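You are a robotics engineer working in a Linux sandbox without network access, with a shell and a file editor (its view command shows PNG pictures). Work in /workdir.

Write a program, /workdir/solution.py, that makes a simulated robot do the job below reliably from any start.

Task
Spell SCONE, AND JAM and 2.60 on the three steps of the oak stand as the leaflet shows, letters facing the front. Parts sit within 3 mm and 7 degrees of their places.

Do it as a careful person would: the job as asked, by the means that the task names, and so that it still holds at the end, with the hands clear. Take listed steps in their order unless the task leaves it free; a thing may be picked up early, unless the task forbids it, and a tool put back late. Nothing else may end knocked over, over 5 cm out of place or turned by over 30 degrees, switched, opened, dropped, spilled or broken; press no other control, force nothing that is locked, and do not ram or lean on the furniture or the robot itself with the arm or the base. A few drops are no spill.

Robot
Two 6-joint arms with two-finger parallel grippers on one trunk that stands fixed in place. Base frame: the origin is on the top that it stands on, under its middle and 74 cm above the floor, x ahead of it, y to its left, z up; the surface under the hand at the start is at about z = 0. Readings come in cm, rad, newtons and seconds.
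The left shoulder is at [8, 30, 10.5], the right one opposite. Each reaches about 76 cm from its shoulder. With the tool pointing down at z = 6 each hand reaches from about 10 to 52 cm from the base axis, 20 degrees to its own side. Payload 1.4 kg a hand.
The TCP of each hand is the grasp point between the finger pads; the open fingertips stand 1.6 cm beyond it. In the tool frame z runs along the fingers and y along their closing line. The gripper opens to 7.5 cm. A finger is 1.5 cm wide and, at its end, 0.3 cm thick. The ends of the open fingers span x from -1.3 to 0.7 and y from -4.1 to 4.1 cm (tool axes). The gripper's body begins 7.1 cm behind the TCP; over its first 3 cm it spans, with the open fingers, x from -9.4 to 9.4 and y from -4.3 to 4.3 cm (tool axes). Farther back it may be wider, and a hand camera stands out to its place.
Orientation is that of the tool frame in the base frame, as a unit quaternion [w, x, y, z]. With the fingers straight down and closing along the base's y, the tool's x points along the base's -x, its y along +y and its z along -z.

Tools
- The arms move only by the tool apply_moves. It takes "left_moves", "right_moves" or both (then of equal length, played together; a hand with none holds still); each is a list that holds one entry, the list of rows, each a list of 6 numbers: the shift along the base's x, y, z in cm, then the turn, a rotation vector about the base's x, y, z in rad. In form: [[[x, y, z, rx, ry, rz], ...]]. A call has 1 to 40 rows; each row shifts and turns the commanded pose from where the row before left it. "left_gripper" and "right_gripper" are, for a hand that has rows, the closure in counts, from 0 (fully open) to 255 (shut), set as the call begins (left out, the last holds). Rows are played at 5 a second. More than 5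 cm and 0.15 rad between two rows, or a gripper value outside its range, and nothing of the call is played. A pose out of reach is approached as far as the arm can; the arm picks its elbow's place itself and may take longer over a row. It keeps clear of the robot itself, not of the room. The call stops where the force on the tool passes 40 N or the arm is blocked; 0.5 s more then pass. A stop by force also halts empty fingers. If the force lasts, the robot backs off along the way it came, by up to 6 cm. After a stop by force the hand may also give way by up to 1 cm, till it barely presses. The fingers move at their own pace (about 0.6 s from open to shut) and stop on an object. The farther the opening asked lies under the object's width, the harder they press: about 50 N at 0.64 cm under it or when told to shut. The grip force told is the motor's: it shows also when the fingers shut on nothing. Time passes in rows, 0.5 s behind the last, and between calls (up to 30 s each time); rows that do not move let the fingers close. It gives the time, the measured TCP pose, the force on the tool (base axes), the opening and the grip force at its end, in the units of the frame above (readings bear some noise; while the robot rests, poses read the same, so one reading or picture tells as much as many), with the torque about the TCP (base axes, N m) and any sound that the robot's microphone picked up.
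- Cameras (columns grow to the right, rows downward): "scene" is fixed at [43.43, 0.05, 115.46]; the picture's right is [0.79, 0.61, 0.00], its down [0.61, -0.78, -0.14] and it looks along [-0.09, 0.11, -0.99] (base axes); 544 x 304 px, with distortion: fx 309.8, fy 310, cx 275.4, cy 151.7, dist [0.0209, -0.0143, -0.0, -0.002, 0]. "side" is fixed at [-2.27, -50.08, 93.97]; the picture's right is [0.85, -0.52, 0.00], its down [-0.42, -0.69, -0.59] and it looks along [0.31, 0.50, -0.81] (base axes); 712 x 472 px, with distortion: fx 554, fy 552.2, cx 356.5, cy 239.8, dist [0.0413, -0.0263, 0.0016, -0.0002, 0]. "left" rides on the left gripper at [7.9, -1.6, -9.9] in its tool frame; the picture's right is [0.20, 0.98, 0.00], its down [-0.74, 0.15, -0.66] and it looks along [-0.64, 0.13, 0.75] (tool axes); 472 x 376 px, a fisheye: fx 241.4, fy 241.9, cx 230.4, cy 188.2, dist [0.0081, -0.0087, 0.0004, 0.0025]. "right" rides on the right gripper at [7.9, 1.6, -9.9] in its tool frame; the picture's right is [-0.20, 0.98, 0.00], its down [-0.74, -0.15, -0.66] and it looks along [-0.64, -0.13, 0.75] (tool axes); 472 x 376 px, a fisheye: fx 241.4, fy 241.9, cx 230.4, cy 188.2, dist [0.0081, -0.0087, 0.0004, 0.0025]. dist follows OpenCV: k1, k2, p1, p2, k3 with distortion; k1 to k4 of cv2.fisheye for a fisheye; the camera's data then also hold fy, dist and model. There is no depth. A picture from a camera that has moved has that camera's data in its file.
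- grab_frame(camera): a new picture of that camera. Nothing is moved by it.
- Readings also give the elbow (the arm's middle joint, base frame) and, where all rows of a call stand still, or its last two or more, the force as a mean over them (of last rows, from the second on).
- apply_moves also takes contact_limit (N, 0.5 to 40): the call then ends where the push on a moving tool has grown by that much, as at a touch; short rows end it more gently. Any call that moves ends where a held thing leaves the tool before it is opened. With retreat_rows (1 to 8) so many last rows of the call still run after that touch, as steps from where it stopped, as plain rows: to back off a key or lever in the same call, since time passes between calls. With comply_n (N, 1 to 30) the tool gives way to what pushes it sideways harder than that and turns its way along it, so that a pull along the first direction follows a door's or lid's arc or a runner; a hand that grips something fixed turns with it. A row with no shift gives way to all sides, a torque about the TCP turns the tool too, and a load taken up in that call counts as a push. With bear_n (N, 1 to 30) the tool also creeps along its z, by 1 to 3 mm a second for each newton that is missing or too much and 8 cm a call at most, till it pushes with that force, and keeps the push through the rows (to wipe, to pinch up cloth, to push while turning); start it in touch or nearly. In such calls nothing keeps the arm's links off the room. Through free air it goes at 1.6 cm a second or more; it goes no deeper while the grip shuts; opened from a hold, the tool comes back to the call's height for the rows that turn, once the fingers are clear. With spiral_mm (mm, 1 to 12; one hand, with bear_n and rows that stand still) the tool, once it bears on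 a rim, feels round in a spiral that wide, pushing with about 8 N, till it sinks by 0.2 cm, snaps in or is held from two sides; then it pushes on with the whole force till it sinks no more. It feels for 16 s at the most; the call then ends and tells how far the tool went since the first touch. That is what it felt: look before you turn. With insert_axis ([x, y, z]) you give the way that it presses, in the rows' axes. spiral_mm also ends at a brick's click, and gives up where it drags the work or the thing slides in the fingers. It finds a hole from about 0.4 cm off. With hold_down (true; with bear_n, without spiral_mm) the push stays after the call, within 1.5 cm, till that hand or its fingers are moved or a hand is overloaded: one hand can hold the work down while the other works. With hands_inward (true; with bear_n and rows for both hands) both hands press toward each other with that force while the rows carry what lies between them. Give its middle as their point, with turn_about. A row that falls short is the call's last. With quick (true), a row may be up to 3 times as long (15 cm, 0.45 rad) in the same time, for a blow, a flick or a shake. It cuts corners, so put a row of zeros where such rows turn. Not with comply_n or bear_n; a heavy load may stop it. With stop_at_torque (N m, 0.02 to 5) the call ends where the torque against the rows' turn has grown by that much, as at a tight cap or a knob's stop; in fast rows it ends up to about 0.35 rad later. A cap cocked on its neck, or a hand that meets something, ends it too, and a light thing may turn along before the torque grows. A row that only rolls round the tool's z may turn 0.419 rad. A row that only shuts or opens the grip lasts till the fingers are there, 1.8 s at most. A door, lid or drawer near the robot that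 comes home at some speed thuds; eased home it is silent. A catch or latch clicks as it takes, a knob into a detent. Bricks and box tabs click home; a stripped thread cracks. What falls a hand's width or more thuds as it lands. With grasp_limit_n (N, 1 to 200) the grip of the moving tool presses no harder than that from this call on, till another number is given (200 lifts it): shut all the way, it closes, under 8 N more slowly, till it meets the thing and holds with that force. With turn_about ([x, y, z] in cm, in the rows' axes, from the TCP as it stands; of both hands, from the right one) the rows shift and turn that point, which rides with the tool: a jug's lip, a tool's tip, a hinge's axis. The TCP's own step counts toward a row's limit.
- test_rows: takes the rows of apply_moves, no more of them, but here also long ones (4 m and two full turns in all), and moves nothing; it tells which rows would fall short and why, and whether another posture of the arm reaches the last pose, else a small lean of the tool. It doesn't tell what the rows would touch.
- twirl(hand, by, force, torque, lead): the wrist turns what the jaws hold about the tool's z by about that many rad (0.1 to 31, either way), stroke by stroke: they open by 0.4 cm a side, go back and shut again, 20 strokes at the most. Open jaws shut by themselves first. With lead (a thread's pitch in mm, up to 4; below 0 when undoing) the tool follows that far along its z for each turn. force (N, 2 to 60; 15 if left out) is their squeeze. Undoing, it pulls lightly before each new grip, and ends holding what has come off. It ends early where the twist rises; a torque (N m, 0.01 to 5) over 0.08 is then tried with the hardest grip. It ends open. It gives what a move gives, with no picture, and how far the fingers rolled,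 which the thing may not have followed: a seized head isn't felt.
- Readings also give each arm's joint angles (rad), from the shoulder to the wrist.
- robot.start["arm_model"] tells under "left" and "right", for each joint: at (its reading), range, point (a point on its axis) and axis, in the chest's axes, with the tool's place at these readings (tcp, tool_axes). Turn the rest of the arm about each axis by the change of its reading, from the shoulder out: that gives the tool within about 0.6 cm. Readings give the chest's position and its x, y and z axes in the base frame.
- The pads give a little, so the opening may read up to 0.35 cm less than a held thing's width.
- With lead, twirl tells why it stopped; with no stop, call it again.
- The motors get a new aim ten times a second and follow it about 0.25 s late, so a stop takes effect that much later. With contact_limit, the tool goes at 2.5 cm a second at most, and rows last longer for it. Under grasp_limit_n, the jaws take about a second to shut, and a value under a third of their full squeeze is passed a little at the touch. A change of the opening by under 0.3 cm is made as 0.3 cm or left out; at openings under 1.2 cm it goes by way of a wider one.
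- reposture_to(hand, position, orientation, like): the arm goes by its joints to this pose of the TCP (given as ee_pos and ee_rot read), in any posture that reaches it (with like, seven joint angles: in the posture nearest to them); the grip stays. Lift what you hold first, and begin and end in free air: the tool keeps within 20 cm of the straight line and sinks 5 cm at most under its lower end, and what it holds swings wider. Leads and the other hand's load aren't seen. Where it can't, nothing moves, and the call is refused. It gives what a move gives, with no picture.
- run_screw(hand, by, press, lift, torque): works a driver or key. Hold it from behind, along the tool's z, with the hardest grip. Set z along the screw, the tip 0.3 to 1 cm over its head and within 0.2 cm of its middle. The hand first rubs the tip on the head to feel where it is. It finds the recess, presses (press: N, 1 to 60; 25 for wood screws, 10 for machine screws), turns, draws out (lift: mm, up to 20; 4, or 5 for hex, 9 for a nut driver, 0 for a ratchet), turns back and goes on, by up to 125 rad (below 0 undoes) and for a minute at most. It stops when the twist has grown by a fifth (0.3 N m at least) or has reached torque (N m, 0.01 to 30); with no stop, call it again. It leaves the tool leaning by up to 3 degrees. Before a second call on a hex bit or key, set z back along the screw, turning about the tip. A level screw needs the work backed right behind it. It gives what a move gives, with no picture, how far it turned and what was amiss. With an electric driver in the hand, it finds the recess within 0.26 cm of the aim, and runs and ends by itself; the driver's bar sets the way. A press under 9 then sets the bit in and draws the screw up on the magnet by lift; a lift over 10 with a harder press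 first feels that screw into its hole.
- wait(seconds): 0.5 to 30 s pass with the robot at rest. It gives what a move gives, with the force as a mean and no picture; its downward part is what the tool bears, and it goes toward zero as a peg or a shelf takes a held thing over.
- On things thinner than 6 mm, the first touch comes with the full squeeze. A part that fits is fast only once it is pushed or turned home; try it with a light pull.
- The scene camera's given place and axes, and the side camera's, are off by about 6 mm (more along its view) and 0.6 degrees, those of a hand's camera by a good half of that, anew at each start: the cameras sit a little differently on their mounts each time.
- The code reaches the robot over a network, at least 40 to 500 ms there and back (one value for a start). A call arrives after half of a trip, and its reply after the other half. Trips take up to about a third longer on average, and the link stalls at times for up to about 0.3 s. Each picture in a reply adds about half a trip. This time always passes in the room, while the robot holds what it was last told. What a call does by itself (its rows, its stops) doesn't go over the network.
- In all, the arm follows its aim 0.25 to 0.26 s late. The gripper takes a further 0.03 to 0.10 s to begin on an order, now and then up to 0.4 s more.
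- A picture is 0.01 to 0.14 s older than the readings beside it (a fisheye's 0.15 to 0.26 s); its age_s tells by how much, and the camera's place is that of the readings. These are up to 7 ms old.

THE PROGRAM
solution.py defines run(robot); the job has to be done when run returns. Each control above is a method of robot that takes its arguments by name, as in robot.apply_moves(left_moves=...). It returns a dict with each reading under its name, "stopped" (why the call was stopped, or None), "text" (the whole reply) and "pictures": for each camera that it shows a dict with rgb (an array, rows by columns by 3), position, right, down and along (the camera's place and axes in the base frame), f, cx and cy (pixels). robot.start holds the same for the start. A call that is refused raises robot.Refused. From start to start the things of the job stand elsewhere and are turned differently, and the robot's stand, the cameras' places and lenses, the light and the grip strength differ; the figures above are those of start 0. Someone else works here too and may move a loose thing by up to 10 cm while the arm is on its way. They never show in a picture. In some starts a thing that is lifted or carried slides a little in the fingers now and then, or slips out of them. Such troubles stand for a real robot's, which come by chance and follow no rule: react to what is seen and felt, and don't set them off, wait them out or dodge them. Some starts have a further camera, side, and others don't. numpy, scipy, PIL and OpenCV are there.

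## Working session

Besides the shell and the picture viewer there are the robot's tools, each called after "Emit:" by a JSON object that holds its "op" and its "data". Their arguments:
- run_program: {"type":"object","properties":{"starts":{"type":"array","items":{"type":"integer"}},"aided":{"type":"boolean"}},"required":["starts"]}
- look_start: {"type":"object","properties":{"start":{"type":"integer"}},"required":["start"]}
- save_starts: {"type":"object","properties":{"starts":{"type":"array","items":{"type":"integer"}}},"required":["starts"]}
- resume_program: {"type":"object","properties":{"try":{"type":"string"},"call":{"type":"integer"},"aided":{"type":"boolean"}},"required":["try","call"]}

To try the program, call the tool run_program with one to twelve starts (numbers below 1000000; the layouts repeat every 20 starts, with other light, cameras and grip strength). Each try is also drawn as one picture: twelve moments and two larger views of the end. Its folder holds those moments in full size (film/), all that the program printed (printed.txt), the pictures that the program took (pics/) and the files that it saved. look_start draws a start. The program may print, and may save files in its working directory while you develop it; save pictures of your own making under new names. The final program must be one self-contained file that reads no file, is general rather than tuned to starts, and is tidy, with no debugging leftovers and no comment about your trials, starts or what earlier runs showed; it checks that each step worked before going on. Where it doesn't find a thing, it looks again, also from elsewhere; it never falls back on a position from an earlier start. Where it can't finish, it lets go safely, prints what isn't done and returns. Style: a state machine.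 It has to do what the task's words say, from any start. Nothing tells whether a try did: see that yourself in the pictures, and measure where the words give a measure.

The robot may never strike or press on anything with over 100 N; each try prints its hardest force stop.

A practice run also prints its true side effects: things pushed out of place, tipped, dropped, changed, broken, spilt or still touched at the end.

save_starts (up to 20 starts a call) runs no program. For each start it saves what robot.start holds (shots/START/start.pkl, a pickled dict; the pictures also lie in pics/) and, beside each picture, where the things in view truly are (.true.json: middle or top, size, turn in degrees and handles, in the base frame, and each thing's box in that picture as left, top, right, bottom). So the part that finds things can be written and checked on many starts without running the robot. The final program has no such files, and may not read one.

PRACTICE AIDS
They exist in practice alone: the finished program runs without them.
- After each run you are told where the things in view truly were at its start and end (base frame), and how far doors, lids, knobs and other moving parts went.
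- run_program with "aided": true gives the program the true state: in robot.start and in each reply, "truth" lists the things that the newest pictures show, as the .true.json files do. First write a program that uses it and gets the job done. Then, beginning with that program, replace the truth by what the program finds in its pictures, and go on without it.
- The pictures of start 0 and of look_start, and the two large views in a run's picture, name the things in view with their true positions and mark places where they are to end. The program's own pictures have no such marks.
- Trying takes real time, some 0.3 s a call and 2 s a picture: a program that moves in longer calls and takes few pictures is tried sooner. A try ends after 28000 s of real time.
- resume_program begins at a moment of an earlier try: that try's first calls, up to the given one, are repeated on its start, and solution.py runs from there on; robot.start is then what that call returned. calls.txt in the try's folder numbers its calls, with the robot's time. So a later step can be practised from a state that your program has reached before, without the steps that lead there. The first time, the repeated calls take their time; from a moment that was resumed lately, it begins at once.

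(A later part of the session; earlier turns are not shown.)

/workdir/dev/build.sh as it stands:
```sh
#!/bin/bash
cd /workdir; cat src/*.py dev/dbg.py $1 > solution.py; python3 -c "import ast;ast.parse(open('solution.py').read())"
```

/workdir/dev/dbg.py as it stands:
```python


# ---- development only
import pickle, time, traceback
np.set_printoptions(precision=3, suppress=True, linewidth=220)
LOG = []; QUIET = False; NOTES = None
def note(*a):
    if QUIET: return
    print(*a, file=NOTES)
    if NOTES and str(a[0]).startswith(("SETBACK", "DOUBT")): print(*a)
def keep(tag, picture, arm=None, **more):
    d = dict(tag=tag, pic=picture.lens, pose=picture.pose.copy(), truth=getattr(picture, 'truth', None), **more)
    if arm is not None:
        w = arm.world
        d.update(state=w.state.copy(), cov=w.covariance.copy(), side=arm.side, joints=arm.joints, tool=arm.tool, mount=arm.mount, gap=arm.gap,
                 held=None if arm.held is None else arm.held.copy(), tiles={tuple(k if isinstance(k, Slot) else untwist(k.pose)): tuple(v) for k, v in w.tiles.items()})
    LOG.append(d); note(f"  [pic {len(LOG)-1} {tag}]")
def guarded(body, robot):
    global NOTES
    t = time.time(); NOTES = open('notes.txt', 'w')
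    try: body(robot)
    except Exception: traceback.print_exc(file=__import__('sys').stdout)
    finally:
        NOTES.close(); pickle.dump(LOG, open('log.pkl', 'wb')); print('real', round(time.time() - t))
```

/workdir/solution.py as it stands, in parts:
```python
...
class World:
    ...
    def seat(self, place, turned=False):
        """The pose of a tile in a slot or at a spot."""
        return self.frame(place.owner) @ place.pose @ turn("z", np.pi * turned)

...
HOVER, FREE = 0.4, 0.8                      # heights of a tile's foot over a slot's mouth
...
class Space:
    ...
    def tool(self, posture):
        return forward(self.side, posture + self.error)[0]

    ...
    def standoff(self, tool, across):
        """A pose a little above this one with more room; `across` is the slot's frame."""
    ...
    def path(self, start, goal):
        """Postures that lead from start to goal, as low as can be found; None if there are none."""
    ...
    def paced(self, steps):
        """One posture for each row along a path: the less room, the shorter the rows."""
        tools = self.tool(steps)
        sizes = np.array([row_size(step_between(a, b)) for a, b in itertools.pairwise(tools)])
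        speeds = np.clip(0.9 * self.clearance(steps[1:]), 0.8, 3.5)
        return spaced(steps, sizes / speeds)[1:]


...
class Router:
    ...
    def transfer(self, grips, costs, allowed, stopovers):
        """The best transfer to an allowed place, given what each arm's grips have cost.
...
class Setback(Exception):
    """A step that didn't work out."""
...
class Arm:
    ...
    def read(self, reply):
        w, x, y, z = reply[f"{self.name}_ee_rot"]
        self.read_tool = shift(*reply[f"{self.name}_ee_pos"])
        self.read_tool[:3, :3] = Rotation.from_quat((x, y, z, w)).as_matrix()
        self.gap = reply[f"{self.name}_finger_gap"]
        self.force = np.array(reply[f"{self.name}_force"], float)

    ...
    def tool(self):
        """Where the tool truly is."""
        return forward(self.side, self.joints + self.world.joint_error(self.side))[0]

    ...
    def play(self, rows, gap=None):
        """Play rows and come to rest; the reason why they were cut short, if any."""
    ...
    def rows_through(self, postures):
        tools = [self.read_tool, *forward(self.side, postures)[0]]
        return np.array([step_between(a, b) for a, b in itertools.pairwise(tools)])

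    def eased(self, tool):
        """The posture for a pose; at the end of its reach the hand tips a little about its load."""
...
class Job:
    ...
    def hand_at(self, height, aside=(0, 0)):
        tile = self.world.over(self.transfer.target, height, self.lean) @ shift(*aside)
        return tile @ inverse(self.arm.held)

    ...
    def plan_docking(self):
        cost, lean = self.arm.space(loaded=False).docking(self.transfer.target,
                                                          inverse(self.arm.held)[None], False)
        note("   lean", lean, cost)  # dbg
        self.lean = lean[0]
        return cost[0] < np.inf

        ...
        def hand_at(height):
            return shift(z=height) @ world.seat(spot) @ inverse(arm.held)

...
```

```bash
        postures = [arm.space().posture(shift(z=-drop) @ arm.tool) for drop in np.arange(0, 25, 0.3)]
        free = (arm.space().clearance(np.array(postures)) > 0.2) & (joint_room(np.array(postures)) > 0)
        with contextlib.suppress(Setback):
            arm.glide(arm.space().tool(postures[max(free.argmin() - 1, 0)]))
        self.clue = (arm.tool @ arm.held @ TILE_MIDDLE)[:3, 3]
        arm.let_go(LOOSE_PLAY)
        arm.rise(5.0)

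    # Ending

    def inspect(self):
        """Read the lines on the stand from the front; see to a tile that doesn't stand right."""
        world, views = self.world, []
        misread = Counter({slot: 0 for slot in GOALS if self.in_place(slot)})
        for _ in range(10):
            faces = {slot: apply(world.seat(slot), FACE[::9, ::8].reshape(-1, 3) - (0, 0.1, 0))
                     for slot in misread}
            if not faces:
                break
            first = next(iter(faces.values()))
            targets = np.vstack([face for face in faces.values()
                                 if np.linalg.norm(face[0] - first[0]) < 12])
            for view in self.view_of(targets, 22, views[-2:], 0.6 * UP - world.frame("stand")[:3, 1]):
                views.append(view)
                for slot in faces:
                    scores = view.glyph_scores(world.seat(slot), slot)
                    note("   inspect", GOALS[slot], None if scores is None else round(scores[GLYPHS.index(GOALS[slot])], 2))  # dbg
                    if scores is None:
                        continue
                    misread[slot] += 1
                    if scores[GLYPHS.index(GOALS[slot])] > 0.8:
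                        del misread[slot]
                    elif misread[slot] > 1 and self.efforts[slot] < 4:
                        self.goal, self.barred = slot, []
                        self.efforts[slot] += 1
                        self.mislay(slot)
                        return self.choose
        return self.finish

    def finish(self):
        """Let go, get the hands clear and tell what isn't done."""
        if self.arm.gripping:
            with contextlib.suppress(Setback, self.robot.Refused):
                self.put_aside()
        for arm in (self.arm, self.arm.other):
            for _ in range(3):
                try:
                    arm.park()
                except (Setback, self.robot.Refused):
                    arm.rise(3.0)
        for slot, glyph in GOALS.items():
            if not self.in_place(slot):
                step = ("bottom", "middle", "top")[[slot in row for row in STEP_SLOTS].index(True)]
                print(f"Not done: the {glyph} of the {step} step isn't in its place.")
        return None


def run(robot):
    guarded(lambda r: Job(r).run(), robot)  # dbg
    return  # dbg
    Job(robot).run()
EOF
cat > /tmp/e.py <<'EOF'
import sys; sys.path.insert(0,'dev')
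from ed import sub
sub('a','import namedtuple','import Counter, namedtuple')
sub('f','''class Astray(''','''class Unreachable(Setback):
    """A pose that the hand can't get to; it hasn't moved."""


class Astray(''')
sub('f','raise Setback("a pose is out of reach")','raise Unreachable("a pose is out of reach")')
sub('f','raise Setback("no free path")','raise Unreachable("there is no free path")')
sub('f','''    def view(self):
        """Look for loose tiles from here; None if neither the board nor the stand is made out."""
        picture = self.snap()
        found = [self.register(picture, name) for name in SOLIDS]
        keep("view", picture, self, other=self.other.joints)  # dbg
        in_the_way = self.in_the_way() + [Boxes(arm_boxes(-self.side, self.other.joints))]
        return View(picture, self.world, in_the_way) if any(found) else None
''','''    def glance(self, names=tuple(SOLIDS)):
        """Take a picture and learn from whatever it shows of the stand and the board."""
        picture = self.snap()
        picture.placed = any([self.register(picture, name) for name in names])
        keep("glance", picture, self, other=self.other.joints)  # dbg
        return picture

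    def view(self):
        """Look for loose tiles from here; None if neither the board nor the stand is made out."""
        picture = self.glance()
        in_the_way = self.in_the_way() + [Boxes(arm_boxes(-self.side, self.other.joints))]
        return View(picture, self.world, in_the_way) if picture.placed else None
''')
sub('c','''        self.image = cv2''','''        self.placed = False     # whether its pose has been checked against what it shows
        self.image = cv2''')
sub('f','''    def glide(self, *tools, pace=0.7, pause=0, **options):
        """Go straight from one pose to the next, after a pause of so many rows."""''','''    def glide(self, *tools, pace=0.7):
        """Go straight from one pose to the next."""''')
sub('f','steps = [nodes[0]] * pause','steps = []')
sub('f','''        stopped = self.play(self.rows_through(steps), **options)
        if stopped and "contact_limit" not in options:''','''        stopped = self.play(self.rows_through(steps))
        if stopped:''')
sub('f','''    def play(self, rows, gap=None, **options):
        """Play rows and come to rest; the reason why they were cut short, if any."""
''','''    def play(self, rows, gap=None):
        """Play rows and come to rest; the reason why they were cut short, if any."""
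        options = {}
''')
sub('dev/dbg.py','("SETBACK", "LOST")','("SETBACK", "LOST", "FOUND", "DOUBT")')
s=open('dev/t_route.py').read()
s=s[:s.index('for s in eval')]+'''for s in eval(sys.argv[1]):
    S,B=layout(s); w=World(); w.put('board',B,1,1); w.put('stand',inverse(B)@S,1,1); w.located=True
    w.tiles={sl:Tile(g,False) for sl,g in zip(RACK_SLOTS,TILE_SET)}; o=''; t=time.time(); ok=lambda p:p in GOALS and w.tiles.get(p)==Tile(GOALS[p],False)
    for k in range(25):
        goal=next((g for g in GOALS if not ok(g)),None)
        if goal is None: break
        R=[Router(w,goal,Stop(p,t_.turned),[]) for p,t_ in w.tiles.items() if t_.glyph==GOALS[goal] and not ok(p)]
        T=best_transfer(lambda n:[r.from_source(n) for r in R])
        if T is None: o+=' NONE'; break
        P=T.target.place
        o+=f" {GOALS[goal]}{'LR'[T.side<0]}{T.cost:.1f}"+('' if P==goal else '>SPOT' if isinstance(P,Spot) else f'>{P.owner[0]}{"t"*T.target.turned}')
        del w.tiles[T.source.place]; w.tiles[P]=Tile(GOALS[goal],T.target.turned)
    print(s,f'{np.degrees(heading(S)):.0f} {time.time()-t:.0f}s',o,flush=True)
'''
open('dev/t_route.py','w').write(s)
sub('dev/lib.py','w=World()','w=World(); w.located=True')
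EOF
python3 /tmp/e.py; dev/build.sh; export OMP_NUM_THREADS=1 OPENBLAS_NUM_THREADS=1; time (python3 dev/t_route.py "range(0,20,2)" > /tmp/o0 2>&1 & python3 dev/t_route.py "range(1,20,2)" > /tmp/o1 2>&1; wait); sort -n /tmp/o0 /tmp/o1
```

```text
0 -171 1s  SR0.8 CL3.3 OR0.6 NR2.1 EL2.2 AL0.5 NL0.4 DL0.3 JL0.2 AL0.1 ML0.1 2R0.0 6R0.0 0R0.0
1 -90 1s  SR1.1 CL0.7 OR0.8 NL1.0 EL1.1 AL0.0 NL0.0 DL0.0 JL0.1 AL0.2 ML0.4 2R0.0 6R0.0 0R0.0
2 -91 1s  SR1.7 CL0.6 OR0.8 NL0.8 EL1.0 AL0.0 NL0.0 DL0.0 JL0.1 AL0.2 ML0.6 2R0.0 6R0.0 0R0.0
3 -20 1s  SR1.5 CL0.6 OR1.0 NL0.8 EL1.0 AL0.0 NL0.5 DL0.0 JL0.1 AL0.2 ML0.4 2R0.0 6R0.0 0R0.0
4 -91 1s  SR2.1 CL0.8 OR1.0 NL0.8 EL0.8 AL0.0 NL0.0 DL0.0 JL0.1 AL0.1 ML1.0 2R0.0 6R0.0 0R0.0
5 -175 1s  SR2.7 CL0.8 OR1.0 NL0.6 EL0.5 AL0.2 NL0.1 DL0.1 JL0.0 AL0.0 ML0.0 2R0.5 6R0.3 0R0.2
6 -54 6s  SR3.9 CL0.6 OR5.8>s OL0.8 NL0.8 EL1.6 AL0.0 NL0.1 DL0.0 JL0.1 AL0.4 ML5.1>st MR0.1 2R0.0 6R0.0 0R0.0
7 -164 5s  SR1.0 CL5.8>s CR0.8 OR0.6 NR1.9 EL5.6>s ER0.6 AL0.4 NL0.3 DL0.3 JL0.2 AL0.1 ML0.1 2R0.0 6R0.0 0R0.0
8 100 3s  SR2.1 CL1.0 OR2.4 NL1.4 EL0.8 AL0.5 NL5.7>bt NL0.2 DL0.2 JL0.0 AL0.0 ML0.0 2R0.3 6R0.4 0R0.6
9 -90 5s  SR5.4>s SL0.4 CL0.7 OR1.0 NL0.5 EL0.6 AL0.0 NL0.0 DL0.2 JL0.1 AL0.0 ML5.0>b ML0.0 2R0.1 6R0.0 0R0.0
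10 -177 1s  SR1.6 CL0.8 OR1.0 NL0.6 EL0.6 AL0.2 NL0.1 DL0.1 JL0.0 AL0.0 ML0.0 2R0.3 6R0.2 0R0.1
11 -91 1s  SR2.6 CL0.7 OR1.0 NL0.7 EL0.8 AL0.0 NL0.0 DL0.0 JL0.1 AL0.1 ML1.5 2R0.0 6R0.0 0R0.0
12 -81 1s  SR1.7 CL0.6 OR0.8 NL0.8 EL1.0 AL0.0 NL0.0 DL0.0 JL0.4 AL0.1 ML0.4 2R0.0 6R0.0 0R0.0
13 -90 1s  SR1.1 CL0.7 OR0.8 NL1.0 EL1.1 AL0.0 NL0.0 DL0.0 JL0.1 AL0.2 ML0.4 2R0.0 6R0.0 0R0.0
14 -56 3s  SR2.8 CL0.5 OR5.6>s OL0.6 NL0.8 EL1.0 AL0.0 NL0.7 DL0.0 JL0.3 AL0.2 ML1.0 2R0.0 6R0.0 0R0.0
15 -90 1s  SR0.9 CL0.8 OR0.7 NR0.8 EL2.1 AL0.0 NL0.0 DL0.1 JL0.2 AL0.4 ML0.8 2R0.0 6R0.1 0R0.0
16 -91 1s  SR2.1 CL0.7 OR0.9 NL0.8 EL0.8 AL0.0 NL0.0 DL0.0 JL0.1 AL0.1 ML1.0 2R0.0 6R0.0 0R0.0
17 -168 3s  SR6.1>s SL1.1 CL1.5 OR0.8 NR0.8 EL0.7 AL0.2 NL0.2 DL0.1 JL0.1 AL0.0 ML0.0 2R0.3 6R0.5 0R0.0
18 -92 1s  SR1.0 CL0.7 OR0.8 NL0.8 EL1.0 AL0.0 NL0.0 DL0.0 JL0.1 AL0.2 ML0.6 2R0.0 6R0.0 0R0.0
19 -90 1s  SR1.1 CL0.8 OR0.8 NL0.9 EL1.0 AL0.0 NL0.0 DL0.0 JL0.1 AL0.2 ML0.4 2R0.0 6R0.0 0R0.0
real	0m21.279s
user	0m39.272s
sys	0m1.627s
```

```bash
cd /workdir && cat > dev/x_drop2.py <<'EOF'


class DropJob(Job):
    dropped = ()

    def carry(self):
        arm = self.arm
        if self.goal not in self.dropped:
            self.dropped += (self.goal,)
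            if RNG.random() < 0.35:
                self.plan_docking()
                space = arm.space(); steps = space.path(arm.joints, arm.eased(space.standoff(self.hand_at(FREE), self.world.seat(*self.transfer.target))))
                rows = arm.rows_through(space.paced(steps)); k = RNG.integers(1, len(rows) - 1)
                if not arm.play(rows[:k]): arm.play(rows[k:k + 2], gap=1.6)
                note("LOST (test)", self.glyph, arm.tool[:3, 3])
                raise Setback("test drop")
        return super().carry()


def run(robot):
    global RNG
    RNG = np.random.default_rng(int(abs(robot.start["left_ee_pos"][0]) * 1000 + robot.start["pictures"]["left"]["f"] * 100))
    guarded(lambda r: DropJob(r).run(), robot)
EOF
sed -i 's/("SETBACK", "LOST", "FOUND", "DOUBT")/("SETBACK", "DOUBT")/' dev/dbg.py; dev/build.sh dev/x_drop2.py; python3 -m pyflakes solution.py 2>&1 | head; cat > dev/undef.py <<'EOF'
import ast,builtins,sys,re
src=open(sys.argv[1]).read(); t=ast.parse(src); d=set(dir(builtins)); attrs=set()
for n in ast.walk(t):
    if isinstance(n,(ast.FunctionDef,ast.ClassDef)): d.add(n.name); attrs.add(n.name)
    elif isinstance(n,ast.Name) and not isinstance(n.ctx,ast.Load): d.add(n.id)
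    elif isinstance(n,ast.arg): d.add(n.arg)
    elif isinstance(n,ast.alias): d.add((n.asname or n.name).split('.')[0])
    elif isinstance(n,ast.ExceptHandler) and n.name: d.add(n.name)
    elif isinstance(n,ast.Attribute) and not isinstance(n.ctx,ast.Load): attrs.add(n.attr)
print('undefined',{n.id for n in ast.walk(t) if isinstance(n,ast.Name) and n.id not in d})
used={n.id for n in ast.walk(t) if isinstance(n,ast.Name) and isinstance(n.ctx,ast.Load)}|{n.attr for n in ast.walk(t) if isinstance(n,ast.Attribute) and isinstance(n.ctx,ast.Load)}
print('unused',sorted(x for x in (d|attrs)-used-set(dir(builtins)) if not x.startswith('_')))
print('attrs?',{n.attr for n in ast.walk(t) if isinstance(n,ast.Attribute) and isinstance(n.value,ast.Name) and n.value.id in('self','arm','world','view','picture','space','source','target','stop','place','slot','spot','transfer','fit') and n.attr not in attrs|d})
EOF
python3 dev/undef.py solution.py
```

```text
python3.13: No module named pyflakes
undefined set()
unused ['truth']
attrs? {'_replace', 'information'}
```

Emit:
{"op": "run_program", "data": {"starts": [61,66], "aided": true}}

```text
start 61: the program ran to its end; ended at 8017 s after 2603 calls; force stops 0; side effects: none; picture: runs/014_start61/film.png
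truly, at the start (base frame, cm): oak letter stand middle [34.0, 0.0, 10.8], turned -90.0 degrees; letter a tile middle [45.0, 35.2, 3.8], turned -90.0 degrees; letter a tile middle [45.0, 29.0, 3.8], turned -90.0 degrees; letter c tile middle [45.0, 22.8, 3.8], turned -90.0 degrees; letter d tile middle [36.5, 35.2, 3.8], turned -90.0 degrees; letter e tile middle [36.5, 29.0, 3.8], turned -90.0 degrees; letter j tile middle [36.5, 22.8, 3.8], turned -90.0 degrees; letter m tile middle [28.0, 35.2, 3.8], turned -90.0 degrees; letter n tile middle [28.0, 29.0, 3.8], turned -90.0 degrees; letter n tile middle [28.0, 22.8, 3.8], turned -90.0 degrees; letter o tile middle [45.0, -22.8, 3.8], turned -90.0 degrees; letter s tile middle [45.0, -35.2, 3.8], turned -90.0 degrees; figure nought tile middle [36.5, -29.0, 3.8], turned -90.0 degrees; figure two tile middle [36.5, -35.2, 3.8], turned -90.0 degrees; figure six tile middle [28.0, -35.2, 3.8], turned -90.0 degrees; letter r tile middle [45.0, -29.0, 3.8], turned -90.0 degrees
truly, at the end (base frame, cm): oak letter stand middle [34.0, 0.0, 10.8], turned -90.0 degrees; letter a tile middle [33.5, 11.4, 8.8], turned -90.0 degrees; letter a tile middle [33.5, -7.6, 8.8], turned -91.0 degrees; letter c tile middle [38.7, 3.8, 12.6], turned -90.0 degrees; letter d tile middle [36.5, 35.2, 3.8], turned -90.0 degrees; letter e tile middle [38.7, -7.6, 12.6], turned -90.0 degrees; letter j tile middle [36.4, 22.8, 3.8], turned -90.0 degrees; letter m tile middle [16.2, -16.4, 0.4], turned 91.0 degrees; letter n tile middle [18.0, -10.9, 0.4], turned -84.0 degrees; letter n tile middle [27.7, 22.8, 3.8], turned -90.0 degrees; letter o tile middle [38.7, -0.1, 12.6], turned -90.0 degrees; letter s tile middle [29.3, 49.5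, 0.4], turned -61.0 degrees; figure nought tile middle [36.5, -29.0, 3.8], turned -90.0 degrees; figure two tile middle [28.3, 3.8, 5.0], turned -90.0 degrees; figure six tile middle [31.0, 47.4, 1.0], turned -150.0 degrees; figure five tile middle [28.0, -29.0, 3.8], turned -90.0 degrees
the fingers missed the tile
Setback in choose: no hand can get at the tile D
Setback in search: a tile J can't be found
Setback in carry: test drop
Setback in gather: the fingers missed the tile
Setback in gather: the fingers missed the tile
Setback in gather: the fingers missed the tile
Setback in search: a tile M can't be found
Setback in carry: test drop
Setback in set_down: the hand was stopped: stopped in row 5 (right hand): the held thing left the tool; the commanded pose is now the measured one
Setback in gather: the tile isn't where it was
Setback in gather: the fingers missed the tile
Setback in gather: the tile isn't where it was
Setback in gather: the tile isn't where it was
Setback in gather: the tile isn't where it was
Setback in gather: the tile isn't where it was
Setback in gather: the fingers missed the tile
Setback in gather: the fingers missed the tile
Setback in gather: the fingers missed the tile
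Setback in choose: no hand can get at the tile S
Setback in search: a tile N can't be found
Setback in gather: the fingers missed the tile
Setback in gather: the fingers missed the tile
Setback in gather: the fingers missed the tile
Setback in gather: the fingers missed the tile
Setback in gather: the fingers missed the tile
Setback in gather: the fingers missed the tile
Setback in gather: the fingers missed the tile
Setback in gather: the fingers missed the tile
Setback in gather: the tile isn't where it was
Setback in gather: the tile isn't where it was
Setback in gather: the tile isn't where it was
Setback in gather: the tile isn't where it was
Setback in gather: the tile isn't where it was
Setback in gather: the tile isn't where it was
Setback in gather: the fingers missed the tile
Setback in gather: the tile isn't where it was
Setback in gather: the fingers missed the tile
Setback in gather: the tile isn't where it was
Setback in gather: the tile isn't where it was
Setback in gather: the fingers missed the tile
Setback in gather: the fingers missed the tile
Setback in gather: the fingers missed the tile
Not done: the S of the top step isn't in its place.
Not done: the N of the top step isn't in its place.
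Not done: the N of the middle step isn't in its place.
Not done: the D of the middle step isn't in its place.
Not done: the J of the middle step isn't in its place.
Not done: the M of the middle step isn't in its place.
Not done: the 6 of the bottom step isn't in its place.
Not done: the 0 of the bottom step isn't in its place.
real 9680

start 66: the program ran to its end; ended at 9110 s after 3548 calls; force stops 2, the hardest at 50 N; side effects: none; picture: runs/014_start66/film.png
truly, at the start (base frame, cm): oak letter stand middle [34.0, -2.0, 10.8], turned -54.0 degrees; letter a tile middle [45.0, 35.2, 3.8], turned -90.0 degrees; letter a tile middle [45.0, 29.0, 3.8], turned -90.0 degrees; letter c tile middle [45.0, 22.8, 3.8], turned -90.0 degrees; letter d tile middle [36.5, 35.2, 3.8], turned -90.0 degrees; letter e tile middle [36.5, 29.0, 3.8], turned -90.0 degrees; letter j tile middle [36.5, 22.8, 3.8], turned -90.0 degrees; letter m tile middle [28.0, 35.2, 3.8], turned -90.0 degrees; letter n tile middle [28.0, 29.0, 3.8], turned -90.0 degrees; letter n tile middle [28.0, 22.8, 3.8], turned -90.0 degrees; letter o tile middle [45.0, -22.8, 3.8], turned -90.0 degrees; letter s tile middle [45.0, -35.2, 3.8], turned -90.0 degrees; figure nought tile middle [36.5, -29.0, 3.8], turned -90.0 degrees; figure two tile middle [36.5, -35.2, 3.8], turned -90.0 degrees; figure six tile middle [28.0, -35.2, 3.8], turned -90.0 degrees; letter r tile middle [45.0, -29.0, 3.8], turned -90.0 degrees
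truly, at the end (base frame, cm): oak letter stand middle [34.0, -2.0, 10.8], turned -54.0 degrees; letter a tile middle [16.7, 15.0, 1.6], turned 1.0 degrees; letter a tile middle [45.0, 29.0, 3.8], turned -90.0 degrees; letter c tile middle [35.6, 3.8, 12.6], turned -54.0 degrees; letter d tile middle [36.5, 35.2, 3.8], turned -90.0 degrees; letter e tile middle [30.8, 47.7, 0.4], turned -150.0 degrees; letter j tile middle [35.8, -5.4, 8.8], turned -54.0 degrees; letter m tile middle [30.7, -47.3, 1.6], turned -120.0 degrees; letter n tile middle [16.9, -15.0, 0.4], turned -90.0 degrees; letter n tile middle [28.0, 22.8, 3.8], turned -90.0 degrees; letter o tile middle [45.0, -22.8, 3.8], turned -90.0 degrees; letter s tile middle [25.6, 30.8, 2.3], turned 64.0 degrees; figure nought tile middle [36.5, -29.0, 3.8], turned -90.0 degrees; figure two tile middle [36.5, -35.2, 3.8], turned -90.0 degrees; figure six tile middle [28.0, -35.2, 3.8], turned -90.0 degrees; figure five tile middle [28.0, -29.0, 3.8], turned -90.0 degrees
 the commanded pose is now the measured one
Setback in gather: the tile isn't where it was
Setback in gather: the hand was stopped on its way: stopped in row 3 (right hand): the arm was blocked (arm near the robot's body); the commanded pose is now the measured one
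Setback in gather: the tile isn't where it was
Setback in gather: the tile isn't where it was
Setback in gather: the tile isn't where it was
Setback in gather: the tile isn't where it was
Setback in gather: the tile isn't where it was
Setback in gather: the tile isn't where it was
Setback in gather: the fingers missed the tile
Setback in gather: the tile isn't where it was
Setback in gather: the tile isn't where it was
Setback in gather: the tile isn't where it was
Setback in gather: the tile isn't where it was
Setback in gather: the tile isn't where it was
Setback in gather: the tile isn't where it was
Setback in gather: the tile isn't where it was
Setback in carry: the hand was stopped on its way: stopped in row 22 (right hand): the held thing left the tool; the commanded pose is now the measured one
Setback in gather: the hand was stopped: stopped in row 38 (left hand): the arm was blocked (arm near the robot's body); the commanded pose is now the measured one
Setback in gather: the fingers missed the tile
Setback in gather: the hand was stopped: stopped in row 10 (left hand): the force on the tool passed its limit at 50 N (the readings are from after the stop); the commanded pose is now the measured one
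Setback in gather: the hand was stopped on its way: stopped in row 21 (left hand): the arm was blocked (arm near the other arm); the commanded pose is now the measured one
Setback in gather: the hand was stopped on its way: stopped in row 19 (right hand): the arm was blocked (arm near the robot's body); the commanded pose is now the measured one
Not done: the S of the top step isn't in its place.
Not done: the O of the top step isn't in its place.
Not done: the N of the top step isn't in its place.
Not done: the E of the top step isn't in its place.
Not done: the A of the middle step isn't in its place.
Not done: the N of the middle step isn't in its place.
Not done: the D of the middle step isn't in its place.
Not done: the A of the middle step isn't in its place.
Not done: the M of the middle step isn't in its place.
Not done: the 2 of the bottom step isn't in its place.
Not done: the 6 of the bottom step isn't in its place.
Not done: the 0 of the bottom step isn't in its place.
real 11727
```

```bash
cd /workdir; ls; ls runs | tail -20; wc -l src/*.py; ls -la runs/014_start61 runs/014_start66
```

```text
dev
ov.py
pics
runs
shots
solution.py
src
start0
v
011_start2
011_start3
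011_start5
011_start8
012_start20
012_start21
012_start23
012_start24
012_start26
012_start27
012_start28
012_start29
012_start30
012_start31
013_start40
013_start41
013_start46
013_start52
014_start61
014_start66
  144 src/a_geometry.py
  211 src/b_shapes.py
  187 src/c_vision.py
   45 src/c_wglyphs.py
  121 src/d_world.py
  161 src/d_xloose.py
  345 src/e_plan.py
  231 src/f_arm.py
  468 src/g_job.py
 1913 total
runs/014_start61:
total 565576
drwxr-xr-x  4 agent agent      4096 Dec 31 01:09 .
drwxr-xr-x 31 agent agent      4096 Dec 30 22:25 ..
-rw-r--r--  1 agent agent     65119 Jan  1  1970 calls.txt
drwxr-xr-x  2 agent agent      4096 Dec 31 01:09 film
-rw-r--r--  1 agent agent   1242391 Jan  1  1970 film.png
-rw-r--r--  1 agent agent 577254178 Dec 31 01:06 log.pkl
-rw-r--r--  1 agent agent    382174 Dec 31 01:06 notes.txt
drwxr-xr-x  2 agent agent     69632 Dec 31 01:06 pics
-rw-r--r--  1 agent agent      3206 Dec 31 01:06 printed.txt
-rw-r--r--  1 agent agent     96393 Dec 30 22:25 solution.py

runs/014_start66:
total 873256
drwxr-xr-x  4 agent agent      4096 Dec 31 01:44 .
drwxr-xr-x 31 agent agent      4096 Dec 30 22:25 ..
-rw-r--r--  1 agent agent     89070 Jan  1  1970 calls.txt
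drwxr-xr-x  2 agent agent      4096 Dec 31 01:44 film
-rw-r--r--  1 agent agent   1260626 Jan  1  1970 film.png
-rw-r--r--  1 agent agent 892085667 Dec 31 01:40 log.pkl
-rw-r--r--  1 agent agent    511912 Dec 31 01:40 notes.txt
drwxr-xr-x  2 agent agent    131072 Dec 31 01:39 pics
-rw-r--r--  1 agent agent      5344 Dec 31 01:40 printed.txt
-rw-r--r--  1 agent agent     96393 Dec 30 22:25 solution.py
```

```bash
cd /workdir; wc runs/014_start61/notes.txt; head -c 14000 runs/014_start61/notes.txt
```

```text
  6879  55276 382174 runs/014_start61/notes.txt
left mount 0.71 [-0.003 -0.001  0.004  0.181 -0.192 -0.119]
right mount 0.77 [-0.001  0.001  0.001  0.098 -0.073  0.123]
STATE locate
coarse scene 0.6569132867279414 0.6166636808192714
   put board
   put stand
STATE survey
   path 0
  > 8 rows t=5.4 gap=2.31 F=[ 0.3 -0.5  0.7] {'left_gripper': 176}  [27.41 22.31 21.1 ]
   board n=1062 share=0.63 blur=24.3 [-0.002  0.021 -0.022 -0.049 -0.317 -0.374]
  [pic 0 board]
   stand n=547 share=0.80 blur=2.8 [ 0.001 -0.002  0.001  0.018 -0.131 -0.056]
   path 0
  > 6 rows t=9.2 gap=2.31 F=[-0.3  0.3 -0.4] {'left_gripper': 176}  [30.724 25.119 21.846]
   board n=557 share=0.64 blur=3.5 [ 0.002 -0.001  0.004  0.072  0.137  0.073]
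  [pic 1 board]
   stand n=468 share=0.81 blur=0.6 [ 0.    -0.001 -0.001 -0.004  0.036 -0.021]
   path 0
  > 12 rows t=13.4 gap=2.31 F=[-0.3 -1.5 -2. ]   [18.919 52.435 21.986]
   path 0
  > 8 rows t=15.9 gap=2.31 F=[0.6 0.8 0. ] {'right_gripper': 176}  [ 27.85 -21.56  21.03]
   board n=1072 share=0.65 blur=21.1 [-0.017  0.042  0.006 -0.913 -0.925 -0.773]
  [pic 2 board]
   stand n=562 share=0.85 blur=0.4 [-0.    -0.001 -0.002 -0.036  0.11  -0.008]
   path 0
  > 6 rows t=19.6 gap=2.31 F=[ 0.3  0.1 -0.1] {'right_gripper': 176}  [ 31.277 -25.146  21.858]
   board n=564 share=0.67 blur=3.6 [-0.004  0.002 -0.002 -0.012 -0.147 -0.032]
  [pic 3 board]
   stand n=492 share=0.85 blur=0.5 [ 0.001 -0.     0.    -0.047  0.053  0.056]
   path 0
  > 12 rows t=23.6 gap=2.31 F=[ 0.7  0.6 -0.1]   [ 19.375 -52.435  22.15 ]
read AACDEJMNNORST02456 [0.972 0.978 0.954 0.958 0.958 0.969 0.947 0.954 0.965 0.969 0.959 0.962 0.961 0.967 0.954 0.953 0.936 0.938]
STATE choose
===== S cost 2.18 side -1 width 0.8 tilt 30 ('board', array([35.2,  8.5,  1. ]), array([0., 0., 1.]), False) ('stand', array([-7.6,  4.7,  8.8]), array([0., 0., 1.]), False)
STATE take
   path 0
  > 24 rows t=29.4 gap=2.31 F=[-0.1  0.9 -0.6] {'right_gripper': 176}  [ 45.338 -35.655  10.679]
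   board n=591 share=0.68 blur=6.3 [-0.007 -0.005 -0.001  0.048  0.084  0.085]
  [pic 4 board]
   tile n=93 near=62 far=68 [ 0.024  0.012  0.002 -0.289  0.072 -0.2  ]
  > 9 rows t=32.8 gap=2.31 F=[0.  0.  0.4]   [ 46.016 -35.288   6.673]
   off [ 0.002  0.002 -0.007 -0.198 -0.191 -0.02 ]
  > 3 rows t=34.5 gap=0.78 F=[-0.1 -1.2  1.9] {'right_gripper': 255}  [ 45.758 -35.238   6.567]
   board n=430 share=0.61 blur=2.9 [ 0.004  0.    -0.001 -0.    -0.055  0.029]
  [pic 5 glance]
   held [-0.     0.003 -0.     0.177 -0.    -0.014]
  > 9 rows t=37.9 gap=0.78 F=[ 0.4 -0.4 -0.6]   [ 46.228 -35.139  10.679]
STATE carry
   lean [0.087] [0.483]
   path 24
  > 9 rows t=41.1 gap=0.78 F=[ 1.1  0.3 -0.5]   [ 40.944 -19.08   19.036]
  > 4 rows t=42.8 gap=1.56 F=[ 0.2 -0.7 -0.7] {'right_gripper': 200}  [ 38.466 -16.372  19.939]
LOST (test) S [ 38.466 -16.372  19.939]
setback: test drop
STATE regroup
  > 8 rows t=45.3 gap=1.56 F=[-0.7 -0.8 -0.7]   [ 38.759 -16.311  23.473]
STATE choose
STATE search
   path 0
  > 6 rows t=47.6 gap=2.37 F=[ 1.   0.2 -0.1] {'right_gripper': 176}  [ 36.473 -18.348  19.489]
   stand n=406 share=0.79 blur=4.5 [ 0.001  0.004  0.003 -0.092  0.008  0.008]
   board n=605 share=0.67 blur=0.3 [ 0.001 -0.002 -0.     0.018 -0.031  0.04 ]
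  [pic 6 glance]
   examine [ 44.311 -19.413   2.495]
   path 0
  > 7 rows t=50.9 gap=2.37 F=[ 0.1 -0.5  0.7] {'right_gripper': 176}  [ 42.874 -22.509  14.835]
   stand n=528 share=0.74 blur=3.4 [0.001 0.002 0.    0.02  0.062 0.002]
   board n=394 share=0.65 blur=0.7 [-0.001 -0.001  0.    -0.002 -0.032  0.022]
  [pic 7 glance]
   path 0
  > 17 rows t=56.2 gap=2.37 F=[ 0.  -0.2  0.7] {'right_gripper': 176}  [ 40.048 -20.201  14.213]
   stand n=48 share=0.53 blur=8.5 [ 0.001 -0.003  0.002  0.057  0.108  0.1  ]
   board n=544 share=0.61 blur=0.8 [ 0.001  0.004 -0.002 -0.063 -0.037 -0.035]
  [pic 8 glance]
   path 0
  > 24 rows t=62.9 gap=2.37 F=[-1.5 -0.5 -0.8] {'right_gripper': 176}  [ 45.285 -24.166  11.786]
   stand n=159 share=0.73 blur=3.8 [-0.002 -0.002 -0.005  0.072 -0.075  0.003]
   board n=354 share=0.61 blur=1.1 [-0.     0.     0.001 -0.047  0.039 -0.046]
  [pic 9 glance]
   options [17.533 12.109]
   find 23.662770585054208 17.533406272287134 None [ 44.086 -19.513   3.171] [ 0.009 -0.769 -0.639]
   readings [(0.56, '6'), (1.0, 'S'), (0.54, '6'), (1.02, 'S')]
FOUND S None [20.053  6.538  3.171] [-0.009 -0.769  0.639]
STATE choose
===== S cost 19.51 side -1 width 3.2 tilt 10 ('board', array([18.836,  4.762,  1.381]), array([-0.009, -0.769,  0.639]), False) ('board', array([ 12.2, -20. ,   0.4]), array([ 0., -1.,  0.]), False)
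STATE gather
   path 0
  > 28 rows t=85.8 gap=4.26 F=[ 0.7 -0.7  0.8] {'right_gripper': 111}  [ 42.204 -20.992   9.498]
   stand n=52 share=0.48 blur=11.1 [ 0.    -0.001  0.001  0.059  0.16  -0.134]
   board n=521 share=0.63 blur=1.3 [-0.001  0.005  0.003 -0.106 -0.052  0.128]
  [pic 10 glance]
   tile n=155 near=81 far=92 [ 0.021 -0.038 -0.021 -0.046 -0.039 -0.012]
  > 7 rows t=89.0 gap=4.26 F=[-1.5 -0.4 -0.4]   [ 43.685 -19.335   7.363]
   board n=423 share=0.62 blur=3.3 [ 0.001  0.001  0.002  0.017  0.04  -0.041]
  [pic 11 glance]
  > 8 rows t=92.2 gap=4.26 F=[ 0.4 -0.2  0.3]   [ 43.809 -19.146   5.151]
  > 5 rows t=94.1 gap=4.26 F=[0.2 0.7 0. ]   [ 43.74  -19.227   4.397]
   off [ 0.     0.     0.004  0.05  -0.025  0.12 ] [0.2 0.7 0. ]
  > 3 rows t=95.8 gap=3.12 F=[-1.9 -0.5  1.8] {'right_gripper': 255}  [ 43.761 -19.287   4.354]
   board n=256 share=0.65 blur=2.8 [ 0.002 -0.001 -0.003  0.055 -0.025 -0.001]
  [pic 12 glance]
   held [ 0.     0.     0.    -0.    -0.131  0.216]
  > 14 rows t=100.1 gap=3.12 F=[ 0.6  0.  -0.1]   [ 42.016 -20.708   8.444]
STATE set_down
   path 149
  > 22 rows t=107.3 gap=3.12 F=[ 0.7 -0.5 -0.6]   [ 17.489 -14.9     5.329]
   stand n=62 share=0.83 blur=6.8 [ 0.004 -0.002  0.003 -0.037  0.111  0.136]
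   board n=139 share=0.71 blur=0.9 [-0.001  0.005  0.001 -0.022 -0.012  0.051]
  [pic 13 glance]
  > 8 rows t=110.4 gap=3.12 F=[-0.1 -0.1  0.1]   [ 17.428 -15.03    2.086]
   board n=67 share=0.51 blur=3.9 [ 0.001 -0.003 -0.002  0.08  -0.074  0.027]
  [pic 14 glance]
  > 6 rows t=113.3 gap=3.12 F=[ 0.4 -2.5  6.9]   [ 17.39  -14.708   1.779]
   SET [ 0.01   0.035 -0.005  0.415 -0.103 -0.001] [ 0.4 -2.5  6.9]
  > 4 rows t=115.2 gap=4.21 F=[ 1.  -6.5 10.3] {'right_gripper': 111}  [ 17.689 -14.676   1.784]
  > 8 rows t=117.7 gap=4.21 F=[-0.3 -0.3 -1.3]   [ 17.137 -14.984   4.688]
STATE choose
STATE search
   path 0
  > 9 rows t=120.6 gap=2.31 F=[ 0.   0.7 -0.3] {'right_gripper': 176}  [ 22.423 -19.941  16.313]
   stand n=271 share=0.82 blur=4.4 [ 0.002 -0.001 -0.001 -0.053 -0.02   0.014]
   board n=328 share=0.59 blur=0.4 [ 0.001  0.003  0.001  0.015 -0.004 -0.024]
  [pic 15 glance]
   examine [ 16.939 -14.113   0.857]
   path 0
  > 7 rows t=123.9 gap=2.31 F=[0.1 0.8 0. ] {'right_gripper': 176}  [ 17.231 -20.589   8.998]
   stand n=226 share=0.86 blur=3.6 [ 0.     0.002  0.001 -0.053  0.044 -0.113]
   board n=163 share=0.59 blur=0.5 [-0.001  0.003 -0.    -0.043 -0.018  0.004]
  [pic 16 glance]
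   path 0
  > 16 rows t=127.6 gap=2.31 F=[-0.1  0.5  1.2] {'right_gripper': 176}  [ 17.373 -21.544   9.512]
   stand n=431 share=0.77 blur=2.5 [-0.001  0.002  0.    -0.035  0.015 -0.125]
   board n=512 share=0.64 blur=0.3 [-0.001  0.    -0.001 -0.027 -0.045  0.025]
  [pic 17 glance]
   path 0
  > 18 rows t=129.7 gap=2.31 F=[-0.4  0.   0.2] {'right_gripper': 176}  [ 17.451 -21.533   9.501]
   stand n=431 share=0.76 blur=0.6 [-0.     0.    -0.     0.013  0.005 -0.022]
   board n=514 share=0.64 blur=0.2 [-0.    -0.001  0.    -0.019 -0.004  0.02 ]
  [pic 18 glance]
   options [1.962 1.07 ]
   find 15.60120237752541 1.9617466768696752 None [ 17.215 -14.709   1.522] [-0.795 -0.606  0.   ]
   examine [ 22.022 -30.193   0.943]
   path 0
  > 9 rows t=135.1 gap=2.31 F=[0.2 0.5 0.3] {'right_gripper': 176}  [ 17.578 -21.785   9.412]
   stand n=437 share=0.77 blur=0.8 [-0.     0.001  0.001 -0.019  0.027 -0.019]
   board n=511 share=0.63 blur=0.2 [-0.    -0.001  0.    -0.018 -0.007  0.015]
  [pic 19 glance]
   path 0
  > 15 rows t=137.2 gap=2.31 F=[-0.3 -0.6  0. ] {'right_gripper': 176}  [ 17.629 -21.791   9.426]
   stand n=438 share=0.76 blur=0.6 [-0.     0.001 -0.     0.007 -0.003 -0.035]
   board n=511 share=0.63 blur=0.2 [-0.    -0.001  0.    -0.006 -0.004  0.02 ]
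  [pic 20 glance]
   path 0
  > 12 rows t=139.3 gap=2.31 F=[ 0.   0.4 -1.2] {'right_gripper': 176}  [ 17.631 -21.788   9.425]
   stand n=438 share=0.77 blur=0.6 [ 0.     0.001 -0.    -0.     0.006 -0.023]
   board n=511 share=0.63 blur=0.2 [-0.    -0.001  0.    -0.007 -0.003  0.021]
  [pic 21 glance]
   options [4.169 0.   ]
   find 13.859989809146317 4.16932942072573 None [ 21.002 -28.257   1.67 ] [-0.898 -0.439 -0.015]
   readings []
   path 0
  > 12 rows t=144.8 gap=2.31 F=[ 0.4 -0.1 -0.6] {'right_gripper': 176}  [ 17.642 -21.791   9.427]
   stand n=438 share=0.76 blur=0.6 [-0.     0.001 -0.    -0.002  0.003 -0.031]
   board n=511 share=0.63 blur=0.2 [-0.    -0.001  0.    -0.006 -0.003  0.02 ]
  [pic 22 glance]
   readings []
   path 0
  > 21 rows t=150.9 gap=2.31 F=[ 0.5  0.4 -0.2] {'right_gripper': 176}  [ 20.749 -35.139   8.525]
   board n=136 share=0.59 blur=5.4 [ 0.001  0.006 -0.002 -0.117 -0.116  0.036]
  [pic 23 glance]
   readings [(0.2, 'C'), (0.39, 'S')]
FOUND None None [ 28.505 -16.597   1.67 ] [-0.898 -0.439 -0.015]
STATE choose
===== S cost 11.49 side -1 width 5.6 tilt 26 ('board', array([ 31.281, -16.961,   1.713]), array([-0.898, -0.439, -0.015]), False) ('board', array([-12.575, -21.4  ,   1.6  ]), array([-1.,  0.,  0.]), False)
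STATE gather
   path 0
  > 23 rows t=168.6 gap=6.58 F=[ 0.4 -0.6  0.9] {'right_gripper': 30}  [ 20.023 -28.439   7.414]
   stand n=171 share=0.69 blur=4.4 [-0.001  0.001  0.002  0.027  0.029 -0.143]
   board n=379 share=0.46 blur=1.0 [-0.003  0.001  0.    -0.053 -0.067  0.112]
  [pic 24 glance]
   tile n=129 near=8 far=22 [-0.088  0.008 -0.134 -0.055 -0.658 -1.196]
setback: the tile isn't where it was
STATE regroup
  > 8 rows t=172.2 gap=6.58 F=[-0.8  0.1  0.2]   [ 20.064 -28.544  10.864]
STATE choose
STATE search
   path 0
  > 19 rows t=177.1 gap=2.31 F=[-1.1 -0.2 -1.1] {'right_gripper': 176}  [ 29.211 -27.556  19.631]
   stand n=131 share=0.74 blur=3.8 [-0.002 -0.001  0.001  0.036 -0.065 -0.025]
   board n=538 share=0.68 blur=0.7 [ 0.    -0.003  0.     0.041 -0.054  0.026]
  [pic 25 glance]
   examine [ 28.15  -29.023   3.01 ]
   path 0
  > 4 rows t=179.8 gap=2.31 F=[0.1 0.  1.2] {'right_gripper': 176}  [ 28.582 -25.914  13.02 ]
   stand n=79 share=0.77 blur=2.9 [ 0.     0.001  0.003 -0.037  0.082 -0.034]
   board n=541 share=0.65 blur=0.9 [ 0.    -0.    -0.001 -0.02  -0.069  0.021]
  [pic 26 glance]
   path 0
  > 16 rows t=184.8 gap=2.31 F=[-0.6 -0.4 -0.5] {'right_gripper': 176}  [ 27.364 -25.827  14.263]
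   stand n=154 share=0.82 blur=4.4 [-0.003  0.002  0.001 -0.087 -0.058 -0.095]
   board n=451 share=0.69 blur=0.6 [-0.     0.003 -0.001 -0.009 -0.009 -0.018]
  [pic 27 glance]
   path 0
  > 9 rows t=188.6 gap=2.31 F=[0.5 0.  0.1] {'right_gripper': 176}  [ 25.787 -30.071  13.674]
   stand n=467 share=0.81 blur=3.3 [-0.002 -0.003 -0.001  0.117 -0.037 -0.081]
   board n=788 share=0.65 blur=0.6 [-0.001  0.003 -0.001 -0.053 -0.048  0.044]
  [pic 28 glance]
   options [-1.164 -2.021]
   find 16.134914774132074 0.6690221010406667 None [ 28.79  -27.395   4.468] [-0.699  0.693  0.179]
   examine [ 28.968 -25.415   3.077]
   path 0
  > 6 rows t=195.6 gap=2.31 F=[ 0.1 -0.5 -1.2] {'right_gripper': 176}  [ 25.808 -27.137  14.861]
   stand n=325 share=0.82 blur=2.3 [ 0.002 -0.001  0.004 -0.061  0.117  0.027]
   board n=835 share=0.67 blur=0.6 [-0.    -0.    -0.001 -0.012 -0.027  0.016]
  [pic 29 glance]
   path 0
  > 19 rows t=201.3 gap=2.31 F=[-0.3  0.1  0.4] {'right_gripper': 176}  [ 26.379 -27.091  12.355]
   board n=529 share=0.61 blur=4.6 [-0.001  0.004 -0.004  0.035 -0.156 -0.088]
  [pic 30 glance]
   path 0
  > 23 rows t=207.9 gap=2.31 F=[ 0.  -0.3  0.2] {'right_gripper': 176}  [ 31.523 -23.147  12.321]
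   stand n=58 share=0.69 blur=4.4 [-0.     0.007  0.006 -0.231  0.114 -0.119]
   board n=489 share=0.61 blur=1.3 [-0.002 -0.005 -0.002 -0.021 -0.115  0.163]
  [pic 31 glance]
   options [-3.165 -3.738]
   find 13.295523415652564 -0.12598703232119282 None [ 29.178 -22.524   3.601] [ 0.    -0.005  1.   ]
   examine [ 28.206 -34.756   2.95 ]
   path 0
  > 7 rows t=215.0 gap=2.31 F=[0.8 0.1 0.2] {'right_gripper': 176}  [ 30.328 -30.5    13.043]
   board n=435 share=0.67 blur=3.3 [-0.003  0.001 -0.002 -0.046 -0.256  0.029]
  [pic 32 glance]
   path 0
  > 16 rows t=220.1 gap=2.31 F=[ 0.6 -0.3 -1.1] {'right_gripper': 176}  [ 28.969 -31.054  12.444]
   board n=523 share=0.65 blur=4.6 [-0.002  0.007 -0.003 -0.081 -0.079 -0.094]
  [pic 33 glance]
   path 0
  > 21 rows t=226.1 gap=2.31 F=[ 1.1 -0.1  0.9] {'right_gripper': 176}  [ 29.146 -35.882  12.52 ]
   stand n=138 share=0.76 blur=2.5 [-0.003 -0.     0.001  0.055 -0.047 -0.138]
   board n=523 share=0.70 blur=1.4 [-0.002 -0.002 -0.003 -0.069 -0.062  0.061]
  [pic 34 glance]
   options [-2.975 -3.026]
   find 17.9507448074073 -2.974896734273905 None [ 28.335 -34.319   5.003] [ 0.01  -0.001  1.   ]
   examine [ 17.6   -15.116   1.133]
   path 0
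  > 22 rows t=236.2 gap=2.31 F=[-0.3  0.8  1.2] {'right_gripper': 176}  [ 20.549 -21.168  10.531]
   stand n=334 share=0.86 blur=3.9 [ 0.004  0.005  0.005 -0.257  0.173 -0.033]
   board n=56 share=0.65 blur=0.6 [ 0.     0.    -0.001 -0.017  0.012  0.001]
  [pic 35 glance]
   path 0
  > 8 rows t=239.8 gap=2.31 F=[ 1.5  0.9 -0.3] {'right_gripper': 176}  [ 18.029 -16.178  10.15 ]
   stand n=195 share=0.83 blur=4.8 [ 0.001  0.001 -0.003  0.012 -0.034 -0.049]
   board n=142 share=0.65 blur=0.6 [ 0.001  0.002 -0.001 -0.066  0.002 -0.009]
  [pic 36 glance]
   path 0
  > 11 rows t=243.9 gap=2.31 F=[-0.2 -0.5 -0.1] {'right_gripper': 176}  [ 15.353 -16.664  10.12 ]
   stand n=410 share=0.68 blur=3.7 [ 0.009  0.002 -0.001 -0.057  0.159  0.166]
   board n=811 share=0.61 blur=0.4 [ 0.001 -0.001  0.004
```

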